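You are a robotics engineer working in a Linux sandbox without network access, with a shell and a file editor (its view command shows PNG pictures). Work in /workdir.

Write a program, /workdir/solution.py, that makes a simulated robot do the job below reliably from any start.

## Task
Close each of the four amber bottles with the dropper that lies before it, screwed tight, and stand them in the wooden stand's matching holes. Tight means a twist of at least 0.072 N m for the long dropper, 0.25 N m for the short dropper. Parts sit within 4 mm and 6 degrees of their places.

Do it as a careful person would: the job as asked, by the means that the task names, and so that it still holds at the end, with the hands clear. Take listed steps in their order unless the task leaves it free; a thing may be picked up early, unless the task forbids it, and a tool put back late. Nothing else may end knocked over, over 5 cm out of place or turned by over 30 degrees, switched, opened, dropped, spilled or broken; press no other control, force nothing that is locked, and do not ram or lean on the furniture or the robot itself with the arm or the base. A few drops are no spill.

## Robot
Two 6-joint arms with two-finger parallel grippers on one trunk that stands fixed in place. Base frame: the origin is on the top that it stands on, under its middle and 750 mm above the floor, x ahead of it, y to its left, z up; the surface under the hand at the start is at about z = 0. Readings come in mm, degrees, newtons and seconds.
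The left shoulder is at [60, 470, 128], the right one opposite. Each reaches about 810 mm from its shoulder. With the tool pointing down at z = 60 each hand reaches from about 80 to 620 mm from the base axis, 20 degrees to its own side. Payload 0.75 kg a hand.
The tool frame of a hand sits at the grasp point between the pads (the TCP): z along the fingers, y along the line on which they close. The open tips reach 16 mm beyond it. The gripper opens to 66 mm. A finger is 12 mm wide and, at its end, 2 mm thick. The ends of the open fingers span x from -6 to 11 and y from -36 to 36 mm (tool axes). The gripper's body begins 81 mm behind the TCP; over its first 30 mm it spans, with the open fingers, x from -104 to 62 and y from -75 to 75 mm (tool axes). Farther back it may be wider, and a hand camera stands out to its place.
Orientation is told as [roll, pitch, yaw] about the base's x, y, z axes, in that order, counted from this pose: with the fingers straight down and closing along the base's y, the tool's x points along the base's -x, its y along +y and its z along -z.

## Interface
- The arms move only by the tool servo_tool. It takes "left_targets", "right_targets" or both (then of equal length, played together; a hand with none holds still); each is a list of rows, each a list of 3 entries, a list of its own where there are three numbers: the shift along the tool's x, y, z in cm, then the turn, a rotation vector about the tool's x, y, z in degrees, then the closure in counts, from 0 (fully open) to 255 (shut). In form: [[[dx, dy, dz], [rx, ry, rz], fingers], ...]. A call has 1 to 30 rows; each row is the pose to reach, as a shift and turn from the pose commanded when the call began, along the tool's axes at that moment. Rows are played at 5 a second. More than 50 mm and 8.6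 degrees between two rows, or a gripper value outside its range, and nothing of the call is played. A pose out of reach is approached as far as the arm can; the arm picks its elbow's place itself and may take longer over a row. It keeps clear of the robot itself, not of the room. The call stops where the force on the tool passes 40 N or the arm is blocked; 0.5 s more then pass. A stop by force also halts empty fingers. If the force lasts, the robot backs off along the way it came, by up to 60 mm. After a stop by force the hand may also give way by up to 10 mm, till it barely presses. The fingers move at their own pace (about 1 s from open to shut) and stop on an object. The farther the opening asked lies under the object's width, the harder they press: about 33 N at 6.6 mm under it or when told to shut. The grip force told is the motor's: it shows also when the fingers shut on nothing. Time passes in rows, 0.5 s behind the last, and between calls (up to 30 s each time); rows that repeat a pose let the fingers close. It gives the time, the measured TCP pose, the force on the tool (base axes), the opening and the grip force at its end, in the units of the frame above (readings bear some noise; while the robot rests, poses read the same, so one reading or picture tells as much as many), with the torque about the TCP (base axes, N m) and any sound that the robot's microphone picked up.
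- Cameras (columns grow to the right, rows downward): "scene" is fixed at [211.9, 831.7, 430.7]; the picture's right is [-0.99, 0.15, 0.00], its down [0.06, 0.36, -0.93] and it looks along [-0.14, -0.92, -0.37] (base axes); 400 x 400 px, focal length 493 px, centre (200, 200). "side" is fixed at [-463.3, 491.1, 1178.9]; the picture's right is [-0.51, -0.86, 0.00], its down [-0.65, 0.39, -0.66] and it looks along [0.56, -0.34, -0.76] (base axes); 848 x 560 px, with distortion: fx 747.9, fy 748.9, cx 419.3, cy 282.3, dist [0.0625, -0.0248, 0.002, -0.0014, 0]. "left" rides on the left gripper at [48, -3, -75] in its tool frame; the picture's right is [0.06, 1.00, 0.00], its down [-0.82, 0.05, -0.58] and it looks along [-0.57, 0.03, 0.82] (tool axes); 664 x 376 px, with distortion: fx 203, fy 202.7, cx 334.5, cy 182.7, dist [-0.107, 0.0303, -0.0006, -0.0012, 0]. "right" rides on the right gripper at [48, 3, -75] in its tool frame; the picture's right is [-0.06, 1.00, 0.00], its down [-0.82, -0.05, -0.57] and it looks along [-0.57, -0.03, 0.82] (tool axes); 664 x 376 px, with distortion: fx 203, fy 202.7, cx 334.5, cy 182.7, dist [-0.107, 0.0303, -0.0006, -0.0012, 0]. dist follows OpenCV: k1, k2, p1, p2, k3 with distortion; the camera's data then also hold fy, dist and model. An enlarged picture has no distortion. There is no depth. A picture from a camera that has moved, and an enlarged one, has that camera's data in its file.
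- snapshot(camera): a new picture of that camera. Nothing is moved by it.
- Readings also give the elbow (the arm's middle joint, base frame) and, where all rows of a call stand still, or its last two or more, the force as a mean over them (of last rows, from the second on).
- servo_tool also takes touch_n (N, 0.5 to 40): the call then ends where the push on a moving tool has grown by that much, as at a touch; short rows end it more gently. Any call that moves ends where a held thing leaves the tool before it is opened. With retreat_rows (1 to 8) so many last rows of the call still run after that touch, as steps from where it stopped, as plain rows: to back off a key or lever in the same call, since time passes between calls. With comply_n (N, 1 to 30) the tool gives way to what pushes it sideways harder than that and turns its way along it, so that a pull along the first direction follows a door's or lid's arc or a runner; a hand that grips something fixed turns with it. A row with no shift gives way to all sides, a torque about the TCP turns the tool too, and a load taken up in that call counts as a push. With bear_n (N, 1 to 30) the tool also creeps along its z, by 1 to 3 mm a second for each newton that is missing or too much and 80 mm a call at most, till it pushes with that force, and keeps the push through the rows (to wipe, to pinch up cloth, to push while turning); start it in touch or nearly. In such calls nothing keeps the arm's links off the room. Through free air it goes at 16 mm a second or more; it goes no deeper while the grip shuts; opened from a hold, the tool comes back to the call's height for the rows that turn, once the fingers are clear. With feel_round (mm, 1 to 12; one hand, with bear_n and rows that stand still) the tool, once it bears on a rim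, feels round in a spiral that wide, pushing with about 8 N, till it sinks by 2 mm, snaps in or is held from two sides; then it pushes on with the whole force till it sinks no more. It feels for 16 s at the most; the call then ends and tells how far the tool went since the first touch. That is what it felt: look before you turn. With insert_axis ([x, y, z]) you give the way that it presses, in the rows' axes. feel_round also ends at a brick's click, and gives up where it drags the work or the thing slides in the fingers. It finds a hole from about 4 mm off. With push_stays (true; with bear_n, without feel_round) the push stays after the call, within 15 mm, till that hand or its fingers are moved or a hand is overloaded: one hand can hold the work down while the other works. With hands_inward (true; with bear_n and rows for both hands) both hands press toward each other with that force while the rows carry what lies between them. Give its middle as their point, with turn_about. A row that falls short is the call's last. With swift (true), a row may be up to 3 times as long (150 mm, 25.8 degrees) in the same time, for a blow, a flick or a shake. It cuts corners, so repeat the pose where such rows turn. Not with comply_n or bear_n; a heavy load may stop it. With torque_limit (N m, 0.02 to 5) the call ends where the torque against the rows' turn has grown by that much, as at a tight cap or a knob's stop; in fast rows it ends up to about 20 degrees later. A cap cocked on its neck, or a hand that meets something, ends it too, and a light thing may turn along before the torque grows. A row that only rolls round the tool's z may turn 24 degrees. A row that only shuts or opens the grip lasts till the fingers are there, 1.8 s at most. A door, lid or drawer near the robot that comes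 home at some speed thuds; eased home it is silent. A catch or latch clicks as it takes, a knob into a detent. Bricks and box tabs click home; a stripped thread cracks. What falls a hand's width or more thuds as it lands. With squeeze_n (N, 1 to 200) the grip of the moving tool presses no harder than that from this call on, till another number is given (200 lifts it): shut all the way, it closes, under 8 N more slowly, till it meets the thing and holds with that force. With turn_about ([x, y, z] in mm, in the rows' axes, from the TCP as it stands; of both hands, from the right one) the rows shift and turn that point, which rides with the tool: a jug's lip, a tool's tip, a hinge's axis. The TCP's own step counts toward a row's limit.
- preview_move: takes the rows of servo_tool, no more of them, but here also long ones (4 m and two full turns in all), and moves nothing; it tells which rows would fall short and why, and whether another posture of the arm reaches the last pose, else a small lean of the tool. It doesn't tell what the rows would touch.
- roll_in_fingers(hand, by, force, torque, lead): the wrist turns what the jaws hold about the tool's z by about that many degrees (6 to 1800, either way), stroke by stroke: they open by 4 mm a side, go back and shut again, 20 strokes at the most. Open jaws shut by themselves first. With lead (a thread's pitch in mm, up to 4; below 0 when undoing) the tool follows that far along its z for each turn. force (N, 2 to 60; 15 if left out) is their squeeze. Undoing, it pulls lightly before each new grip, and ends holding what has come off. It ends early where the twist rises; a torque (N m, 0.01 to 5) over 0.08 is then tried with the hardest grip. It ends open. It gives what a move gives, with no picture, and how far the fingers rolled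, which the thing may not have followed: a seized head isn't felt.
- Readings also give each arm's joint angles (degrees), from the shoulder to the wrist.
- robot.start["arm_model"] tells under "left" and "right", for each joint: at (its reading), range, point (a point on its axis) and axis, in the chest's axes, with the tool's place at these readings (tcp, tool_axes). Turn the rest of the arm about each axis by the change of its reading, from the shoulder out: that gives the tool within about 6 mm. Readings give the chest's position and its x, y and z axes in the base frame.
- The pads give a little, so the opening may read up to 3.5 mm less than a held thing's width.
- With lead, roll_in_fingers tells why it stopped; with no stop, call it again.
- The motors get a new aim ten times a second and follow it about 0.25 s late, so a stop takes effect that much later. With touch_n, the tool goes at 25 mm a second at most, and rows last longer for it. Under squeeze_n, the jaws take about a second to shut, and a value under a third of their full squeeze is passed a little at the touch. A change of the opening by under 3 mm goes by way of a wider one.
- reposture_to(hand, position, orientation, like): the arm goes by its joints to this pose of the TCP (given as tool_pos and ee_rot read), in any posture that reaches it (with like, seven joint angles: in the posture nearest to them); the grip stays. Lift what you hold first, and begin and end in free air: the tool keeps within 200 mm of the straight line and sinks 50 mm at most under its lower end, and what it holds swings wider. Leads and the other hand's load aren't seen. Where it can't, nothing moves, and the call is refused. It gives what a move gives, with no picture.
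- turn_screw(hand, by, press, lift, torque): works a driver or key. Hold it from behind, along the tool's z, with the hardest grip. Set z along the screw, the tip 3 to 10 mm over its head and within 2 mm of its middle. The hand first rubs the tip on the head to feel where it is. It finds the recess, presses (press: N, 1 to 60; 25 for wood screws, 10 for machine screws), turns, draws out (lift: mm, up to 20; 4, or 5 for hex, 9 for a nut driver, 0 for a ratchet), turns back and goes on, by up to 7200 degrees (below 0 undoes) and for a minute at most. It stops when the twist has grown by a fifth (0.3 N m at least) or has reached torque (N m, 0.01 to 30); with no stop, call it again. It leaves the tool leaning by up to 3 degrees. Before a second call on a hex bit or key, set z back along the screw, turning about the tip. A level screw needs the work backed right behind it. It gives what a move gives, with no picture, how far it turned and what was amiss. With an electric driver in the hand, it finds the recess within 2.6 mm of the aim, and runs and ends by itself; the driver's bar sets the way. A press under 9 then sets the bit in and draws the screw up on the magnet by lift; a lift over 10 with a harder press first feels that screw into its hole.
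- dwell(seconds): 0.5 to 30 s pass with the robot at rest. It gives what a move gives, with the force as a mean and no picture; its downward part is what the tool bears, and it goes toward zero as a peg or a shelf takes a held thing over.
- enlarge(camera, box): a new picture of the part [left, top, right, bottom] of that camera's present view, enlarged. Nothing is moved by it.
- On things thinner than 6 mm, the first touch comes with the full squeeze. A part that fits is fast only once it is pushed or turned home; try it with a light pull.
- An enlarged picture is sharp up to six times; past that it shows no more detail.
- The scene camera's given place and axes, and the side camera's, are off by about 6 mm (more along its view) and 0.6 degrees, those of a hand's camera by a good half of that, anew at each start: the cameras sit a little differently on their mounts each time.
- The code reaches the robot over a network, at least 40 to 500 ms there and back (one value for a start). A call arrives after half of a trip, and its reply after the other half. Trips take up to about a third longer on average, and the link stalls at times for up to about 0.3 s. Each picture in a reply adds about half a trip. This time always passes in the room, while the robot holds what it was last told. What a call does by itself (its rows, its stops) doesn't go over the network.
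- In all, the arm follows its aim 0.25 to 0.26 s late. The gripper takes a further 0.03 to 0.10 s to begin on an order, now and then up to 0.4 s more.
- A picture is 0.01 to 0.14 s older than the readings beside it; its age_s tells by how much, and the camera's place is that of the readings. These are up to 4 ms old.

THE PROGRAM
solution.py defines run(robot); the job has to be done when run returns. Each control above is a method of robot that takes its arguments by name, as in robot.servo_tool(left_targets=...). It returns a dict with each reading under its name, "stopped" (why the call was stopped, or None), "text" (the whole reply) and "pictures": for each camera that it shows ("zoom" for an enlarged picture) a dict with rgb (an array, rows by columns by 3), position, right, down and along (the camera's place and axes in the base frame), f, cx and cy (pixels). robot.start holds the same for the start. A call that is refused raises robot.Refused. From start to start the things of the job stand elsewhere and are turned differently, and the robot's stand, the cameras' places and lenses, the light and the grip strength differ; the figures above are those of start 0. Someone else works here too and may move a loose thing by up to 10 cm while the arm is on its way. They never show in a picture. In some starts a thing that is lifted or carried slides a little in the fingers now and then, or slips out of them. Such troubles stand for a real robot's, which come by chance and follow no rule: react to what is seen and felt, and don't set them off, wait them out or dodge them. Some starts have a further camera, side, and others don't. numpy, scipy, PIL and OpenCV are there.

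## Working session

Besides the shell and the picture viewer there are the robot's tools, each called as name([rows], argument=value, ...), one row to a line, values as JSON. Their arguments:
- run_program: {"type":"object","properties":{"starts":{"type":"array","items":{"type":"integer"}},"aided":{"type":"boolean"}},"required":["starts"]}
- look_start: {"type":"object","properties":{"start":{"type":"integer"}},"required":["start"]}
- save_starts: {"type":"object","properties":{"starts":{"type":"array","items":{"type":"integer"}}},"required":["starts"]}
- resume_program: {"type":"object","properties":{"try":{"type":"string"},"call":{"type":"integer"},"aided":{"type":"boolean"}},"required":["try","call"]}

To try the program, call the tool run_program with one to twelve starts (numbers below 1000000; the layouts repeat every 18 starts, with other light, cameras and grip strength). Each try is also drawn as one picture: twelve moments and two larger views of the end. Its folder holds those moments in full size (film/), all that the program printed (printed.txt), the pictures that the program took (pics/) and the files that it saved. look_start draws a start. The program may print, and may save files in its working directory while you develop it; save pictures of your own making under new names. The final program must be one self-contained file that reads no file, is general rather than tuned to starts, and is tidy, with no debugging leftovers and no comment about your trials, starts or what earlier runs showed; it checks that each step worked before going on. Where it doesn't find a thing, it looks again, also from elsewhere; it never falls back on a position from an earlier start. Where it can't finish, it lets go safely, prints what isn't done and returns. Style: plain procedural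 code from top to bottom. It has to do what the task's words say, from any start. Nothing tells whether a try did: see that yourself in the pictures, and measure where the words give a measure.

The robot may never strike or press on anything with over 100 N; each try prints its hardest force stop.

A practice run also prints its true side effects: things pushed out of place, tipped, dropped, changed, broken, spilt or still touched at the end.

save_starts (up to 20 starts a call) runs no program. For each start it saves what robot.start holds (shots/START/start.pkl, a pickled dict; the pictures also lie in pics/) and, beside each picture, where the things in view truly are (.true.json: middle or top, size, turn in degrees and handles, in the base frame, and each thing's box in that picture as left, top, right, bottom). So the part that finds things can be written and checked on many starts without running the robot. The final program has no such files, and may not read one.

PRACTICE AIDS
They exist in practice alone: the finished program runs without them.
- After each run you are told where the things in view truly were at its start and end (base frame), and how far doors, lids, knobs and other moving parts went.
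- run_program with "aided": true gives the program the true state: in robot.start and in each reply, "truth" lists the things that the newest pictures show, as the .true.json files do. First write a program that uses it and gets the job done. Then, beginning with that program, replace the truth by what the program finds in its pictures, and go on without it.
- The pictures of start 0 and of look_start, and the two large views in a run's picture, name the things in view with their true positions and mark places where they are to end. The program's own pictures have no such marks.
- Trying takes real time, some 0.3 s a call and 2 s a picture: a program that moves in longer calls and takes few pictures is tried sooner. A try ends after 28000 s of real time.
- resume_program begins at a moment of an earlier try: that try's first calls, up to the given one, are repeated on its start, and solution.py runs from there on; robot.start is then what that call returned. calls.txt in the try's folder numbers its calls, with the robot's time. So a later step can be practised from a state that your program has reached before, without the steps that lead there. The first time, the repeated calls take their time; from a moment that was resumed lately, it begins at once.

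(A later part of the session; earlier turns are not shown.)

```bash
cd /workdir; cat > dev/mont.py <<'E'
import sys,cv2,numpy as np
def mont(files,cols,out,scale=1.0,labels=None):
    ims=[cv2.imread(f) if isinstance(f,str) else f for f in files]
    ims=[cv2.resize(i,None,fx=scale,fy=scale,interpolation=cv2.INTER_AREA if scale<1 else cv2.INTER_CUBIC) for i in ims]
    h=max(i.shape[0] for i in ims);w=max(i.shape[1] for i in ims)
    rows=(len(ims)+cols-1)//cols
    M=np.zeros((rows*h,cols*w,3),np.uint8)
    for k,i in enumerate(ims):
        r,c=divmod(k,cols);M[r*h:r*h+i.shape[0],c*w:c*w+i.shape[1]]=i
        l=labels[k] if labels else (files[k][-28:] if isinstance(files[k],str) else str(k))
        cv2.putText(M,l,(c*w+3,r*h+14),0,0.45,(0,255,255),1)
    cv2.imwrite(out,M)
if __name__=='__main__':
    mont(sys.argv[4:],int(sys.argv[2]),sys.argv[1],float(sys.argv[3]))
E
python3 dev/mont.py pics/m1.png 3 0.75 $(for s in 2 3 4 5 6 7 8 9 10; do echo shots/$s/pics/000_side.png; done)
python3 dev/mont.py pics/m2.png 3 0.75 $(for s in 11 12 13 14 15 16 17 0 1; do echo shots/$s/pics/000_side.png; done)
python3 dev/mont.py pics/m3.png 5 1 $(for s in $(seq 0 17); do echo shots/$s/pics/000_scene.png; done)
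```

```text
(no output)
```

View /workdir/pics/m1.png

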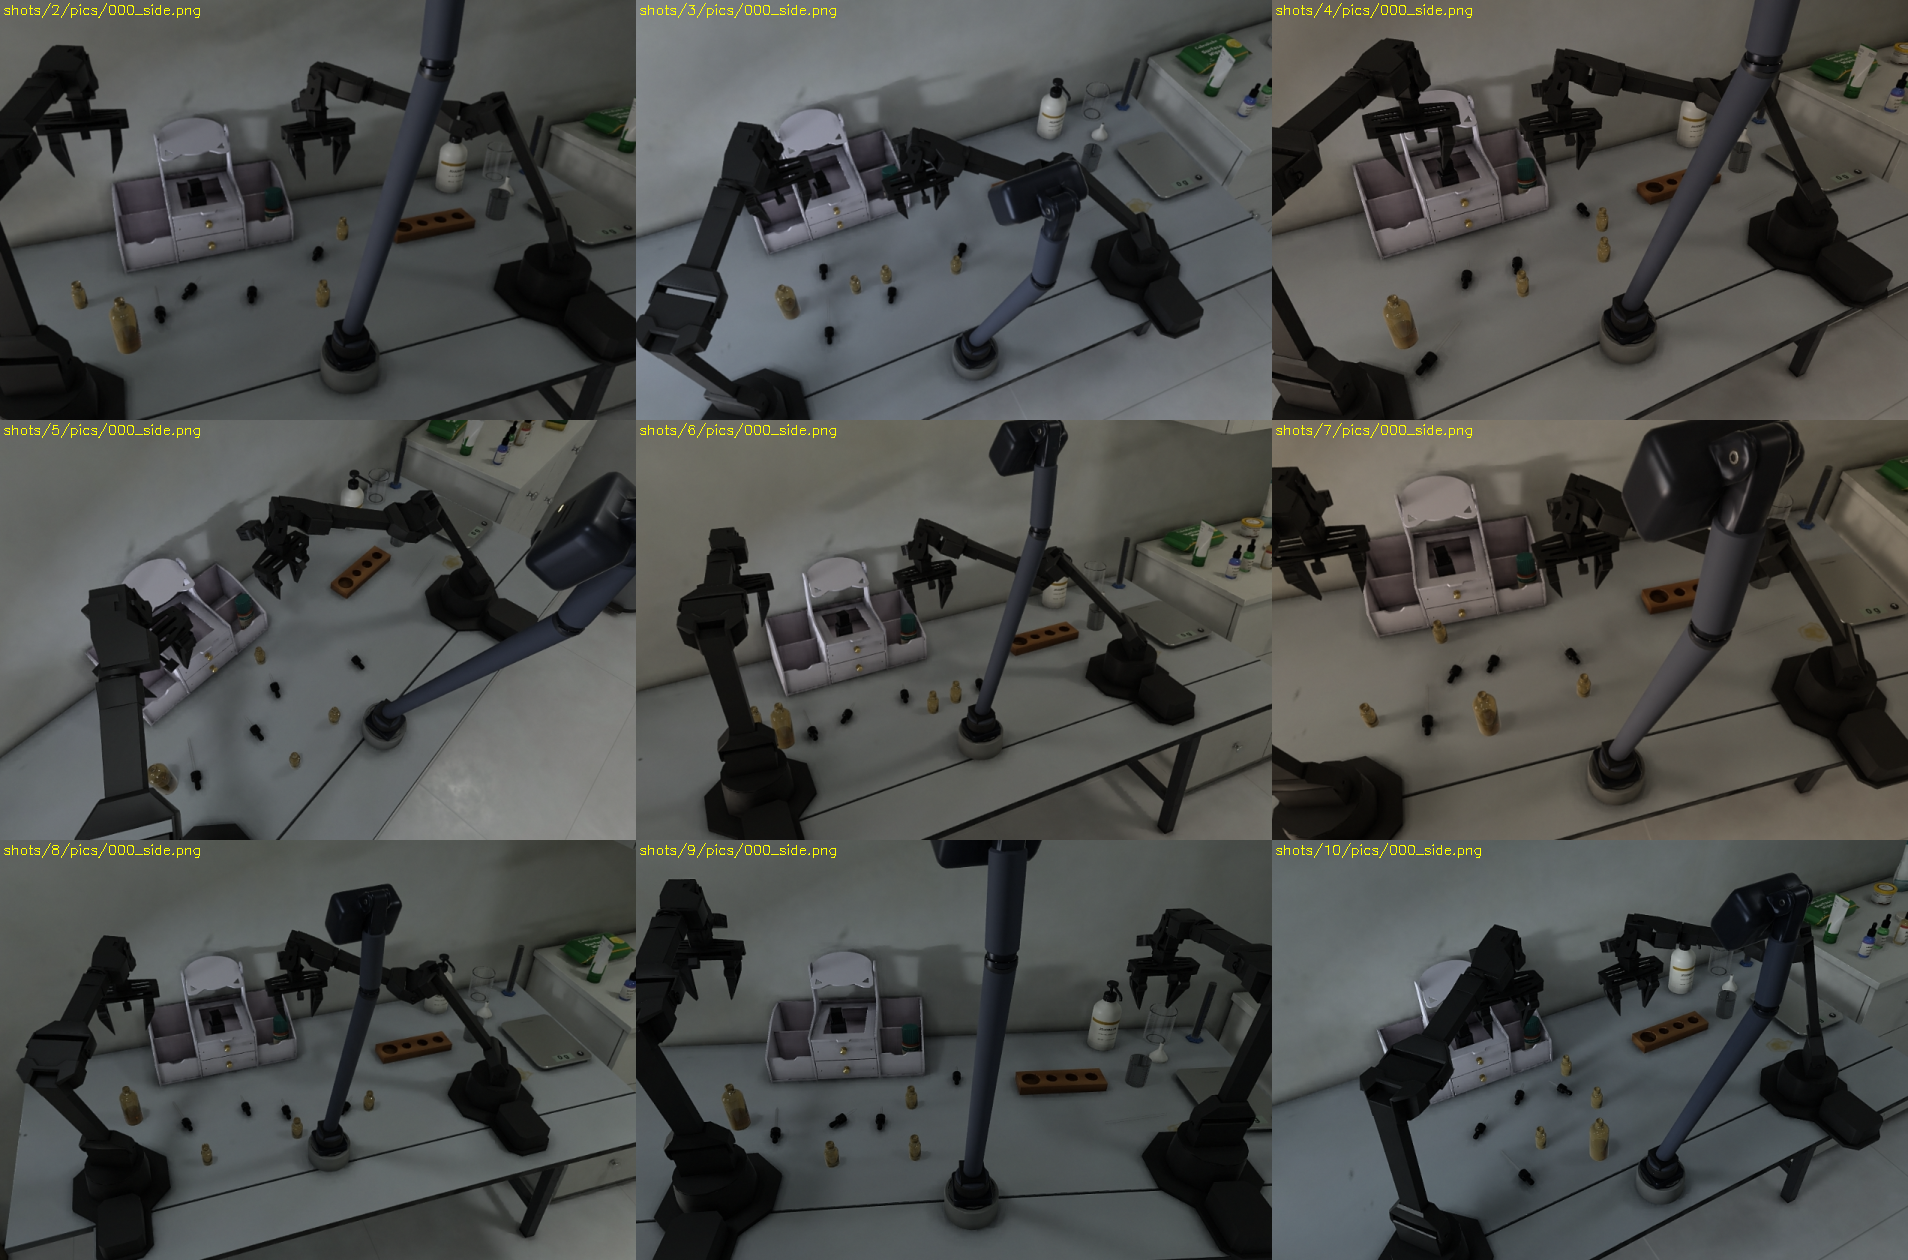

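View /workdir/pics/m3.png

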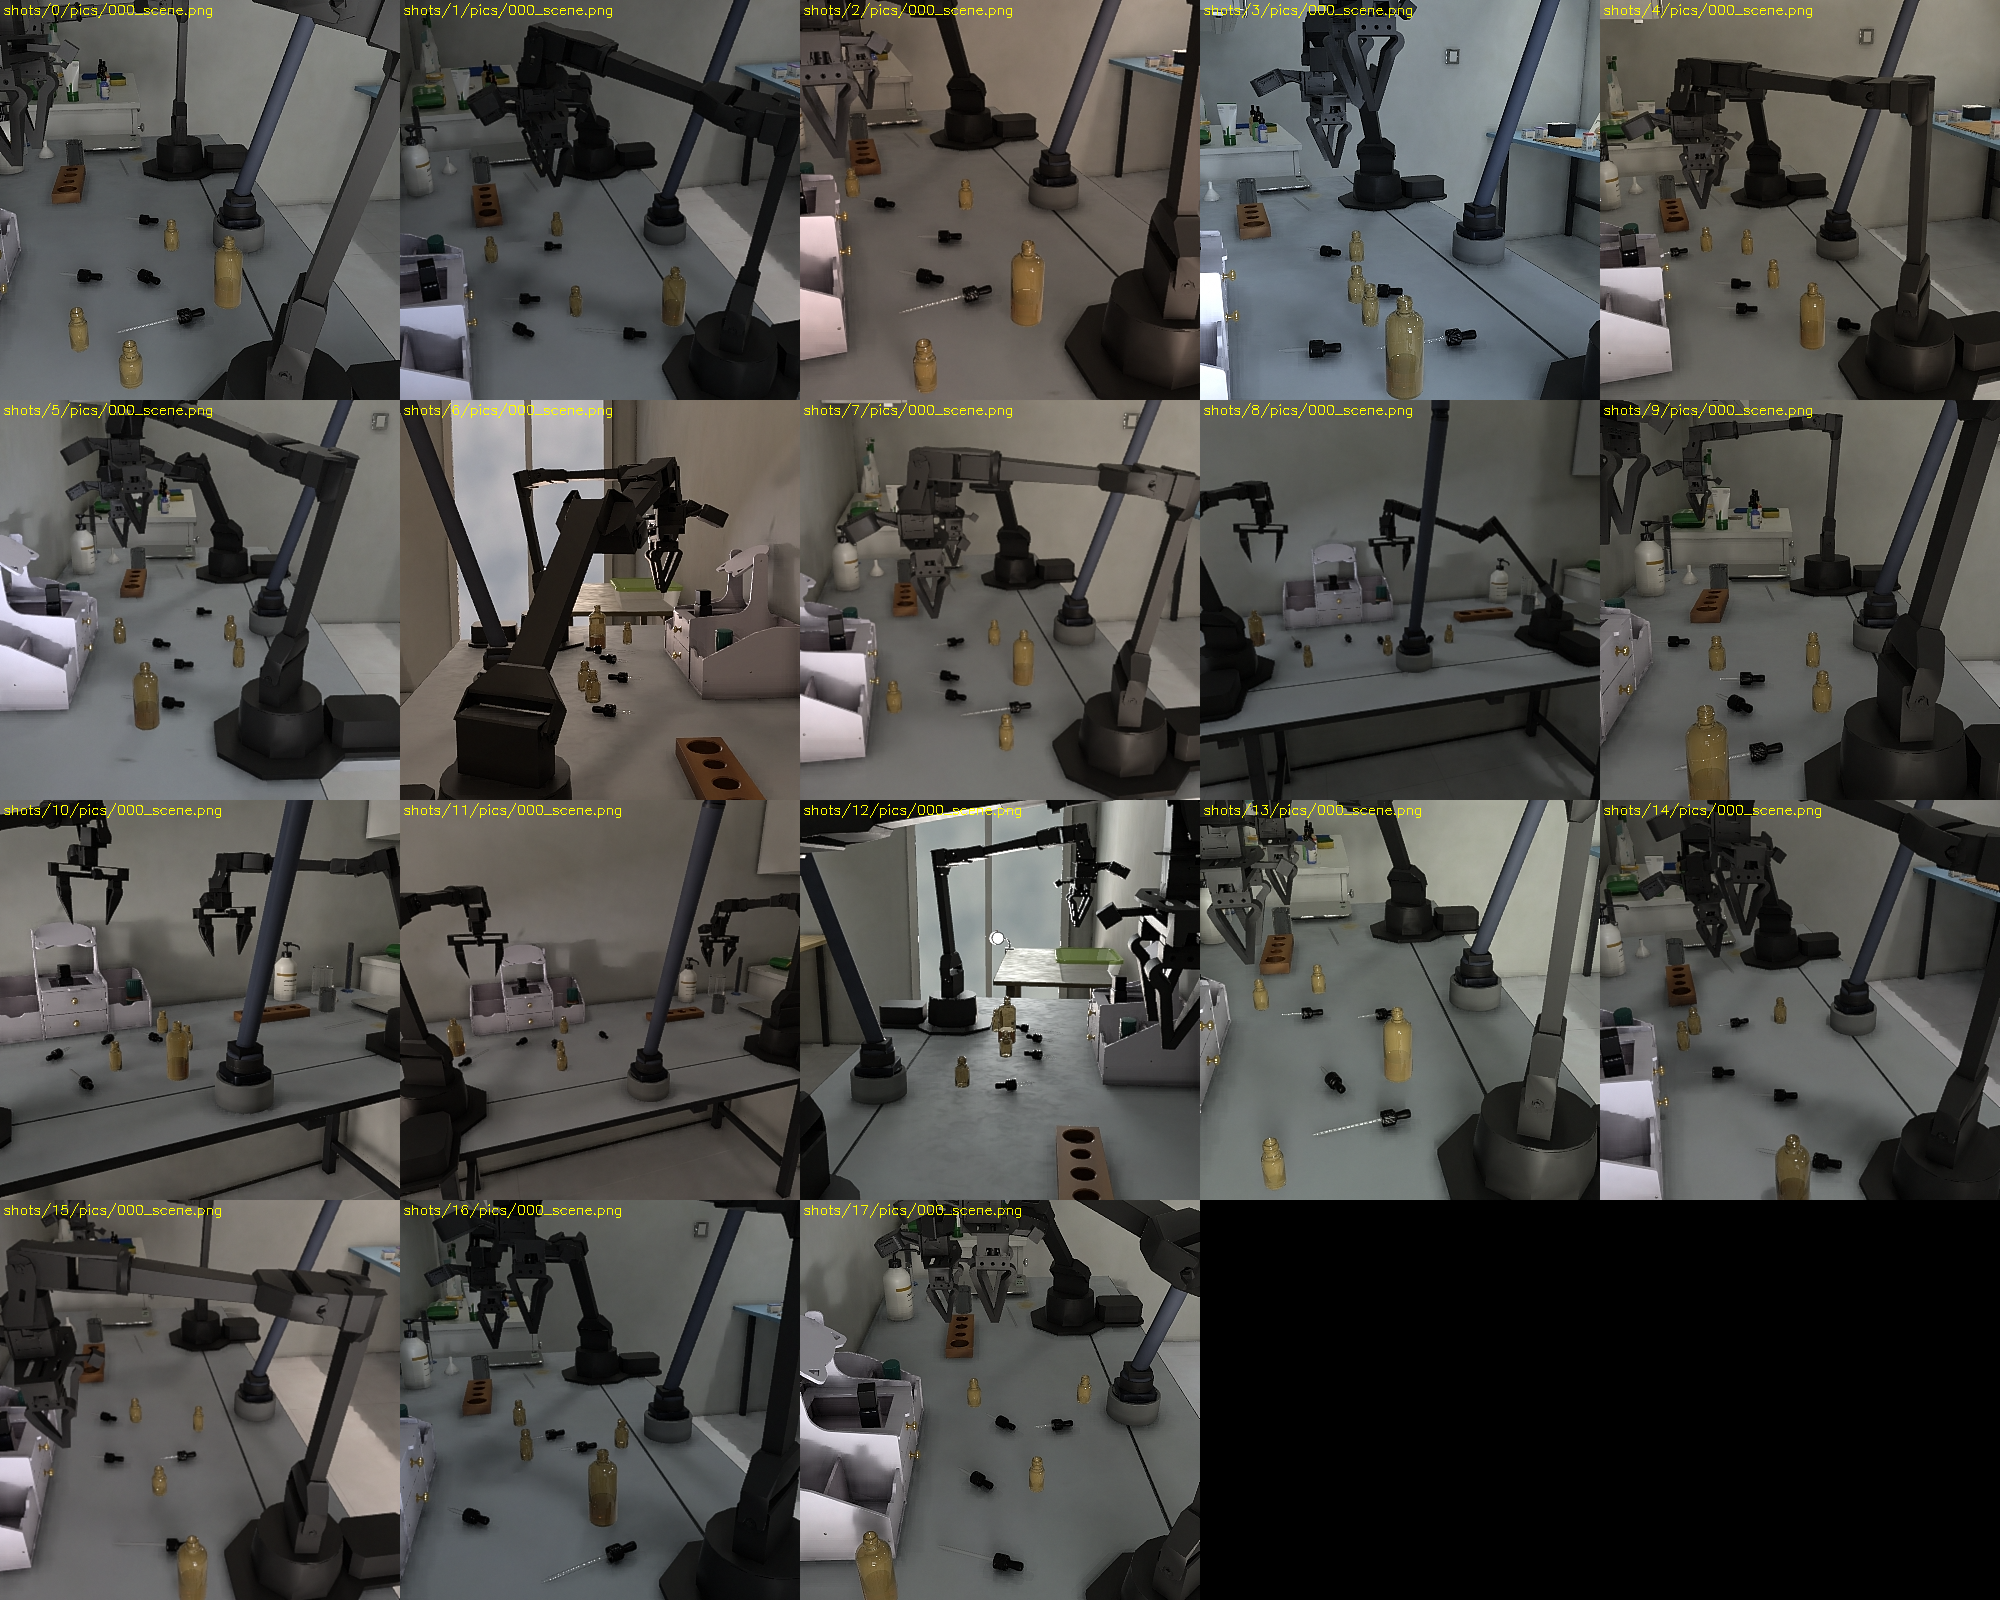

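```bash
cd /workdir; cat > solution.py <<'E'
import time, pickle
import numpy as np
from scipy.spatial.transform import Rotation as Rot
R0=np.diag([-1.,1,-1])
def pose(r,h):
    return np.array(r[h+'_tool_pos'],float), Rot.from_euler('xyz',r[h+'_ee_rot'],degrees=True).as_matrix()@R0
def go(robot,r,h,p,R,g=0):
    p0,Rc=pose(r,h)
    d=Rc.T@(np.array(p)-p0); w=Rot.from_matrix(Rc.T@R).as_rotvec(degrees=True)
    n=int(max(np.linalg.norm(d)/25,np.linalg.norm(w)/7))+1
    rows=[[list(d*k/n/10),list(w*k/n),g] for k in range(1,n+1)]
    t=time.time()
    r=robot.servo_tool(**{h+'_targets':rows})
    print('go',h,p,'->',r[h+'_tool_pos'],r[h+'_ee_rot'],r['clock'],list(r.get('pictures',{})),round(time.time()-t,2))
    return r
def run(robot):
    r=robot.start
    print([k for k in r])
    print([m for m in dir(robot) if not m.startswith('_')])
    r=go(robot,r,'left',[230,110,120],R0)
    print(r['text']); print({k:v for k,v in r.items() if k not in('pictures','text')})
    t=time.time(); s=robot.snapshot(camera='left'); print(time.time()-t,s['text'],list(s))
    r=go(robot,r,'left',[260,105,50],R0)
    s=robot.snapshot(camera='left')
    t=time.time(); s=robot.enlarge(camera='left',box=[234,60,434,260]); print(time.time()-t,s['text'],{k:(v.shape if k=='rgb' else v) for k,v in s['pictures']['zoom'].items()})
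    s=robot.enlarge(camera='left',box=[284,100,384,200]); print({k:(v.shape if k=='rgb' else v) for k,v in s['pictures']['zoom'].items()})
    s=robot.enlarge(camera='left',box=[0,0,664,376]); print({k:(v.shape if k=='rgb' else v) for k,v in s['pictures']['zoom'].items()})
    s=robot.enlarge(camera='scene',box=[50,290,150,390]); print({k:(v.shape if k=='rgb' else v) for k,v in s['pictures']['zoom'].items()})
    s=robot.enlarge(camera='scene',box=[110,225,250,345]); print({k:(v.shape if k=='rgb' else v) for k,v in s['pictures']['zoom'].items()})
    s=robot.enlarge(camera='right',box=[320,0,560,120]); print({k:(v.shape if k=='rgb' else v) for k,v in s['pictures']['zoom'].items()})
    print(s.get('truth'))
    print(robot.preview_move(left_targets=[[[0,-40,0],[0,0,0],0]])['text'])
E
```

```text
(no output)
```

run_program(starts=[0], aided=true)

```text
start 0: the program ran to its end; ended at 6 s after 11 calls; force stops 0; side effects: none; picture: runs/003_start0/film.png
truly, at the start (base frame, mm): large dropper bottle middle [65.0, 204.0, 56.0], turned -177.0 degrees; slim dropper bottle middle [284.0, 280.0, 29.0], turned -142.0 degrees; squat dropper bottle middle [217.0, 357.0, 28.0], turned -135.0 degrees; squat dropper bottle middle [132.0, 9.0, 28.0], turned 111.0 degrees; long dropper middle [172.0, 251.0, 8.0], turned -80.0 degrees; short dropper middle [193.0, 118.0, 10.0], turned -137.0 degrees; short dropper middle [294.0, 105.0, 10.0], turned -108.0 degrees; short dropper middle [183.0, -111.0, 10.0], turned -111.0 degrees; oil pump middle [512.0, -520.0, 183.0], slid to -0.0 (shut 0.0, open 15.0); jojoba pump bottle middle [525.0, -520.0, 80.0], turned -90.0 degrees; small beaker middle [350.0, -550.0, 34.0], turned -60.0 degrees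; wooden bottle stand middle [350.0, -360.0, 12.0], turned -90.0 degrees; small funnel middle [448.0, -653.0, 25.0], turned -50.0 degrees; glass stirring rod middle [215.0, -500.0, 3.0], turned -82.0 degrees; perfume cap middle [463.0, 184.0, 159.0], turned -82.0 degrees; large beaker middle [540.0, -685.0, 48.0], turned 110.0 degrees
truly, at the end (base frame, mm): large dropper bottle middle [65.0, 204.0, 56.0], turned -177.0 degrees; slim dropper bottle middle [284.0, 280.0, 29.0], turned -142.0 degrees; squat dropper bottle middle [217.0, 357.0, 28.0], turned -135.0 degrees; squat dropper bottle middle [132.0, 9.0, 28.0], turned 111.0 degrees; long dropper middle [172.0, 251.0, 8.0], turned -80.0 degrees; short dropper middle [193.0, 118.0, 10.0], turned -137.0 degrees; short dropper middle [294.0, 105.0, 10.0], turned -108.0 degrees; short dropper middle [183.0, -111.0, 10.0], turned -111.0 degrees; oil pump middle [512.0, -520.0, 183.0], slid to -0.0 (shut 0.0, open 15.0); jojoba pump bottle middle [525.0, -520.0, 80.0], turned -90.0 degrees; small beaker middle [350.0, -550.0, 34.0], turned -60.0 degrees; roll-on deodorant middle [459.0, 8.0, 57.0], turned -94.0 degrees; deodorant cap middle [459.0, 8.0, 100.0], turned -94.0 degrees; perfume bottle middle [463.0, 184.0, 111.0], turned -82.0 degrees; wooden bottle stand middle [350.0, -360.0, 12.0], turned -90.0 degrees; perfume cap middle [463.0, 184.0, 159.0], turned -82.0 degrees
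truly, parts that move: oil pump slides from 0 (shut) to 15 (open) mm: -0 at the start, -0 to -0 on the way, -0 at the end
38.3, 'cy': 518.5, 'age_s': 0.114, 'rgb': (377, 664, 3)}
[{'name': 'large dropper bottle', 'centre': [65.0, 204.0, 56.0], 'size': [42.0, 42.0, 111.0], 'yaw': -177.0, 'tilt': 0, 'foot_top_z': [0.0, 111.0]}, {'name': 'slim dropper bottle', 'centre': [284.0, 280.0, 29.0], 'size': [25.0, 25.0, 58.0], 'yaw': -142.0, 'tilt': 0, 'foot_top_z': [0.0, 58.0]}, {'name': 'squat dropper bottle', 'centre': [217.0, 357.0, 28.0], 'size': [28.0, 28.0, 56.0], 'yaw': -135.0, 'tilt': 0, 'foot_top_z': [0.0, 57.0]}, {'name': 'squat dropper bottle', 'centre': [132.0, 9.0, 28.0], 'size': [28.0, 28.0, 56.0], 'yaw': 111.0, 'tilt': 0, 'foot_top_z': [0.0, 57.0]}, {'name': 'long dropper', 'centre': [172.0, 251.0, 8.0], 'size': [21.0, 21.0, 129.0], 'yaw': -80.0, 'tilt': 85, 'foot_top_z': [-12.0, 28.0]}, {'name': 'short dropper', 'centre': [193.0, 118.0, 10.0], 'size': [21.0, 21.0, 76.0], 'yaw': -137.0, 'tilt': 90, 'foot_top_z': [-4.0, 25.0]}, {'name': 'short dropper', 'centre': [294.0, 105.0, 10.0], 'size': [21.0, 21.0, 75.0], 'yaw': -108.0, 'tilt': 90, 'foot_top_z': [-4.0, 25.0]}, {'name': 'short dropper', 'centre': [183.0, -111.0, 10.0], 'size': [21.0, 21.0, 75.0], 'yaw': -111.0, 'tilt': 90, 'foot_top_z': [-4.0, 25.0]}, {'name': 'oil pump', 'centre': [512.0, -520.0, 183.0], 'moves': 'slides', 'axis': [0.0, 0.0, -1.0], 'now': -0.0, 'shut_open': [0.0, 15.0]}, {'name': 'jojoba pump bottle', 'centre': [525.0, -520.0, 80.0], 'size': [72.0, 72.0, 159.0], 'yaw': -90.0, 'tilt': 0, 'foot_top_z': [0.0, 159.0]}, {'name': 'small beaker', 'centre': [350.0, -550.0, 34.0], 'size': [54.0, 51.0, 68.0], 'yaw': -60.0, 'tilt': 0, 'foot_top_z': [0.0, 68.0]}, {'name': 'roll-on deodorant', 'centre': [459.0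, 8.0, 57.0], 'size': [46.0, 34.0, 100.0], 'yaw': -94.0, 'tilt': 0, 'foot_top_z': [7.0, 107.0]}, {'name': 'deodorant cap', 'centre': [459.0, 8.0, 100.0], 'size': [42.0, 31.0, 43.0], 'yaw': -94.0, 'tilt': 0, 'foot_top_z': [78.0, 121.0]}, {'name': 'perfume bottle', 'centre': [463.0, 184.0, 111.0], 'size': [38.0, 29.0, 84.0], 'yaw': -82.0, 'tilt': 0, 'foot_top_z': [68.0, 153.0]}, {'name': 'wooden bottle stand', 'centre': [350.0, -360.0, 12.0], 'size': [214.0, 64.0, 24.0], 'yaw': -90.0, 'tilt': 0, 'foot_top_z': [0.0, 24.0]}, {'name': 'perfume cap', 'centre': [463.0, 184.0, 159.0], 'size': [27.0, 26.0, 30.0], 'yaw': -82.0, 'tilt': 0, 'foot_top_z': [144.0, 174.0]}]
left hand would fall short: row 1 (row 1: the arm is stretched; short by 210.0 mm and 0.0 degrees; no clear posture reaches the last pose from here)
```

```bash
cd /workdir; ls -R runs/003_start0 | head -60; cat runs/003_start0/calls.txt; cut -c1-900 runs/003_start0/printed.txt | head -60
```

```text
runs/003_start0:
calls.txt
film
film.png
pics
printed.txt
solution.py

runs/003_start0/film:
00_0s.png
01_0s.png
02_0s.png
03_5s.png
04_5s.png
05_5s.png
06_5s.png
07_5s.png
08_5s.png
09_6s.png
10_6s.png
11_6s.png

runs/003_start0/pics:
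000_left.json
000_left.png
000_right.json
000_right.png
000_scene.json
000_scene.png
000_side.json
000_side.png
002_left.json
002_left.png
004_left.json
004_left.png
005_zoom.json
005_zoom.png
007_zoom.json
007_zoom.png
008_zoom.json
008_zoom.png
009_zoom.json
009_zoom.png
010_zoom.json
010_zoom.png
011_zoom.json
011_zoom.png
1 3.2 s servo_tool
2 3.4 s snapshot
3 4.8 s servo_tool
4 5.0 s snapshot
5 5.2 s enlarge
6 5.4 s enlarge
7 5.6 s enlarge
8 5.8 s enlarge
9 6.0 s enlarge
10 6.2 s enlarge
11 6.4 s preview_move
['stopped', 'text', 'clock', 'left_tool_pos', 'left_ee_rot', 'left_contact_force', 'left_torque', 'left_gripper_width', 'left_grasp_force', 'left_joint angles', 'left_elbow', 'right_tool_pos', 'right_ee_rot', 'right_contact_force', 'right_torque', 'right_gripper_width', 'right_grasp_force', 'right_joint angles', 'right_elbow', 'chest position', 'chest axes', 'truth', 'pictures', 'arm_model']
['Refused', 'start']
go left [230, 110, 120] -> [229.9, 113.3, 118.7] [0.8, 0.1, 0.0] 3.2 [] 3.17
clock: 3.2
left_tool_pos: [229.9, 113.3, 118.7]
left_ee_rot: [0.8, 0.1, 0.0]
left_contact_force: [-2.1, 6.2, -0.1]
left_torque: [0.22, 0.11, -0.01]
left_gripper_width: 66.0
left_grasp_force: 0.1
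left_joint angles: [64.6, 10.4, 0.0, 97.9, -0.2, 72.6, 64.6]
left_elbow: [110.5, 367.9, 412.5]
right_tool_pos: [395.4, -470.2, 203.4]
right_ee_rot: [-0.1, 0.8, -0.1]
right_contact_force: [1.9, 0.6, 1.2]
right_torque: [0.07, 0.05, -0.01]
right_gripper_width: 65.8
right_grasp_force: 0.2
right_joint angles: [0.0, -3.8, 0.0, 99.2, -0.1, 85.5, 0.1]
right_elbow: [101.3, -470.8, 430.2]
left joints allow a turn about the tool's z of: [240.0, -110.0]
chest position: [0.1, -0.0, 128.1]
chest axes: [[1.0, 0.0, 0.0], [0.0, 1.0, 0.0], [0.0, 0.0, 1.0]]
{'stopped': None, 'clock': 3.2, 'left_tool_pos': [229.9, 113.3, 118.7], 'left_ee_rot': [0.8, 0.1, 0.0], 'left_contact_force': [-2.1, 6.2, -0.1], 'left_torque': [0.22, 0.11, -0.01], 'left_gripper_width': 66.0, 'left_grasp_force': 0.1, 'left_joint angles': [64.6, 10.4, 0.0, 97.9, -0.2, 72.6, 64.6], 'left_elbow': [110.5, 367.9, 412.5], 'right_tool_pos': [395.4, -470.2, 203.4], 'right_ee_rot': [-0.1, 0.8, -0.1], 'right_contact_force': [1.9, 0.6, 1.2], 'right_torque': [0.07, 0.05, -0.01], 'right_gripper_width': 65.8, 'right_grasp_force': 0.2, 'right_joint angles': [0.0, -3.8, 0.0, 99.2, -0.1, 85.5, 0.1], 'right_elbow': [101.3, -470.8, 430.2], "left joints allow a turn about the tool's z of": [240.0, -110.0], 'chest position': [0.1, -0.0, 128.1], 'chest axes': [[1.0, 0.0, 0.0], [0.0, 1.0, 0.0], [0.0, 0.0, 1.0]], 'truth': [{'name': 'large dropper bottle', 'centre': [65.0, 204.0, 56.0], 'size': 
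1.4375460147857666 taken ['stopped', 'text', 'taken', 'truth', 'pictures']
go left [260, 105, 50] -> [261.8, 100.8, 54.7] [-0.9, -0.7, 0.0] 4.8 [] 1.66
1.1276895999908447 1.78 times; it has an f, cx and cy of its own {'position': array([212.7,  98.7, 128.5]), 'right': array([-0.057 ,  0.9983, -0.0153]), 'down': array([0.8106, 0.0552, 0.583 ]), 'along': array([ 0.5828,  0.0208, -0.8123]), 'f': 361.8, 'cx': 332.3, 'cy': 232.5, 'age_s': 0.115, 'rgb': (377, 664, 3)}
{'position': array([212.7,  98.7, 128.4]), 'right': array([-0.057 ,  0.9983, -0.0152]), 'down': array([0.8106, 0.0552, 0.5829]), 'along': array([ 0.5828,  0.0209, -0.8124]), 'f': 748.0, 'cx': 333.7, 'cy': 312.4, 'age_s': 0.125, 'rgb': (377, 664, 3)}
{'position': array([212.7,  98.7, 128.4]), 'right': array([-0.057 ,  0.9983, -0.0151]), 'down': array([0.8107, 0.0551, 0.5829]), 'along': array([ 0.5827,  0.021 , -0.8124]), 'f': 187.4, 'cx': 332.1, 'cy': 181.9, 'age_s': 0.115, 'rgb': (377, 664, 3)}
{'position': array([211.9, 831.7, 430.7]), 'right': array([-0.9885,  0.1512,  0.    ]), 'down': array([ 0.0554,  0.3623, -0.9304]), 'along': array([-0.1407, -0.9197, -0.3665]), 'f': 1971.4, 'cx': 600.0, 'cy': -360.0, 'age_s': 0.127, 'rgb': (400, 400, 3)}
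{'position': array([211.9, 831.7, 430.7]), 'right': array([-0.9885,  0.1512,  0.    ]), 'down': array([ 0.0554,  0.3623, -0.9304]), 'along': array([-0.1407, -0.9197, -0.3665]), 'f': 1408.1, 'cx': 257.1, 'cy': -42.9, 'age_s': 0.127, 'rgb': (400, 400, 3)}
{'position': array([ 348.3, -466.1,  279.2]), 'right': array([ 0.0633,  0.998 , -0.002 ]), 'down': array([ 0.8253, -0.0512,  0.5624]), 'along': array([ 0.5612, -0.0373, -0.8268]), 'f': 508.1, 'cx': 38.3, 'cy': 518.5, 'age_s': 0.114, 'rgb': (377, 664, 3)}
[{'name': 'large dropper bottle', 'centre': [65.0, 204.0, 56.0], 'size': [42.0, 42.0, 111.0], 'yaw': -177.0, 'tilt': 0, 'foot_top_z': [0.0, 111.0]}, {'name': 'slim dropper bottle', 'centre': [284.0, 280.0, 29.0], 'size': [25.0, 25.0, 58.0], 'yaw': -142.0, 'tilt': 0, 'foot_top_z': [0.0, 58.0]}, {'name': 'squat dropper bottle', 'centre': [217.0, 357.0, 28.0], 'size': [28.0, 28.0, 56.0], 'yaw': -135.0, 'tilt': 0, 'foot_top_z': [0.0, 57.0]}, {'name': 'squat dropper bottle', 'centre': [132.0, 9.0, 28.0], 'size': [28.0, 28.0, 56.0], 'yaw': 111.0, 'tilt': 0, 'foot_top_z': [0.0, 57.0]}, {'name': 'long dropper', 'centre': [172.0, 251.0, 8.0], 'size': [21.0, 21.0, 129.0], 'yaw': -80.0, 'tilt': 85, 'foot_top_z': [-12.0, 28.0]}, {'name': 'short dropper', 'centre': [193.0, 118.0, 10.0], 'size': [21.0, 21.0, 76.0], 'yaw': -137.0, 'tilt': 90, 'foot_top_z': [-4.0, 25.0]}, {'name': 'short dropper', 'cent
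left hand would fall short: row 1 (row 1: the arm is stretched; short by 210.0 mm and 0.0 degrees; no clear posture reaches the last pose from here)
```

View /workdir/runs/003_start0/film.png

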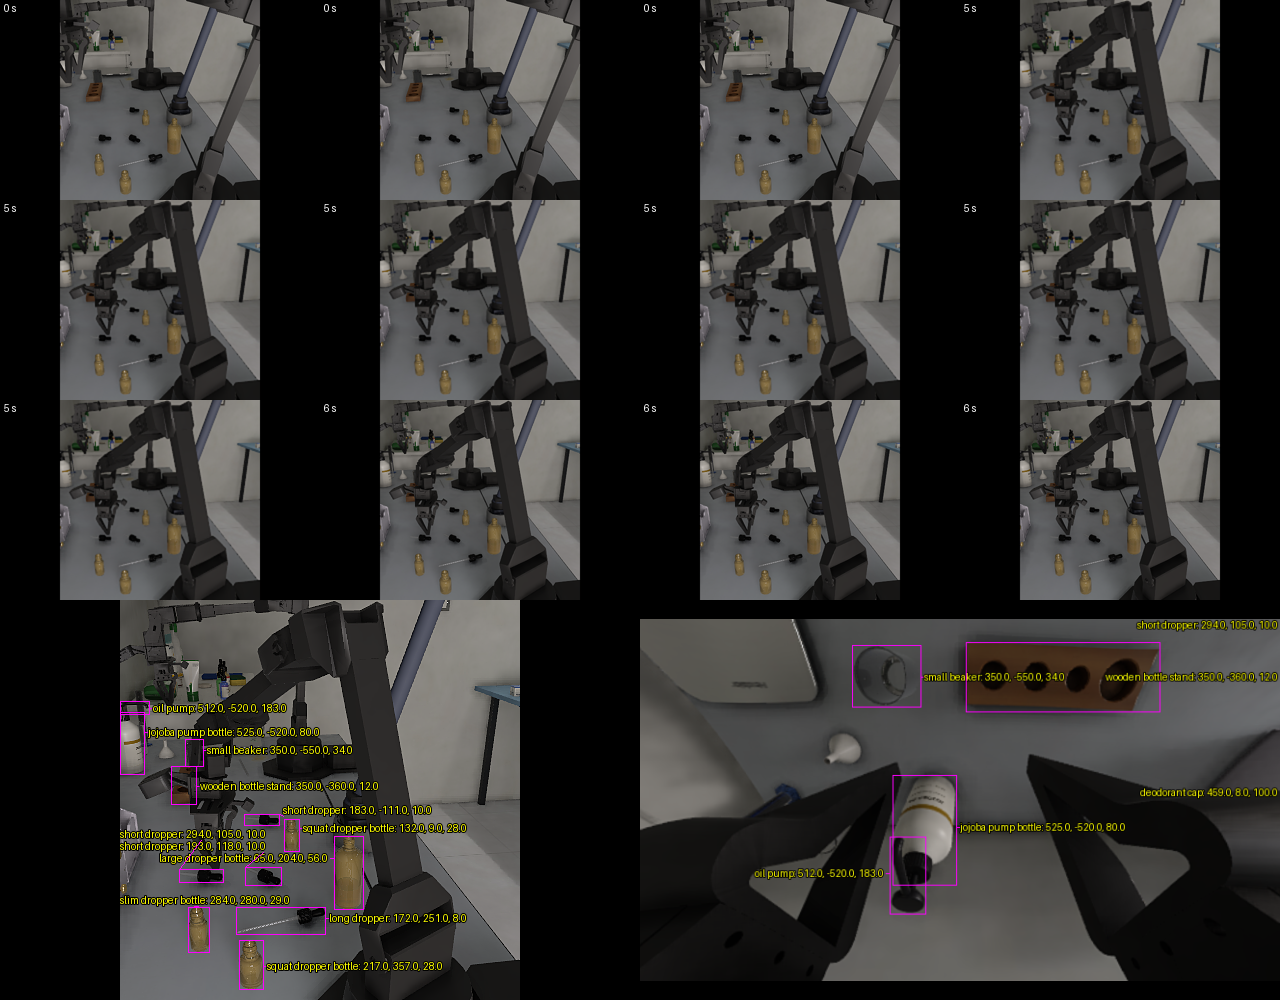

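```bash
cd /workdir; P=runs/003_start0/pics; python3 dev/mont.py pics/m1.png 2 1.3 $P/002_left.png $P/004_left.png $P/005_zoom.png $P/007_zoom.png $P/009_zoom.png $P/010_zoom.png $P/011_zoom.png $P/008_zoom.png
```

```text
(no output)
```

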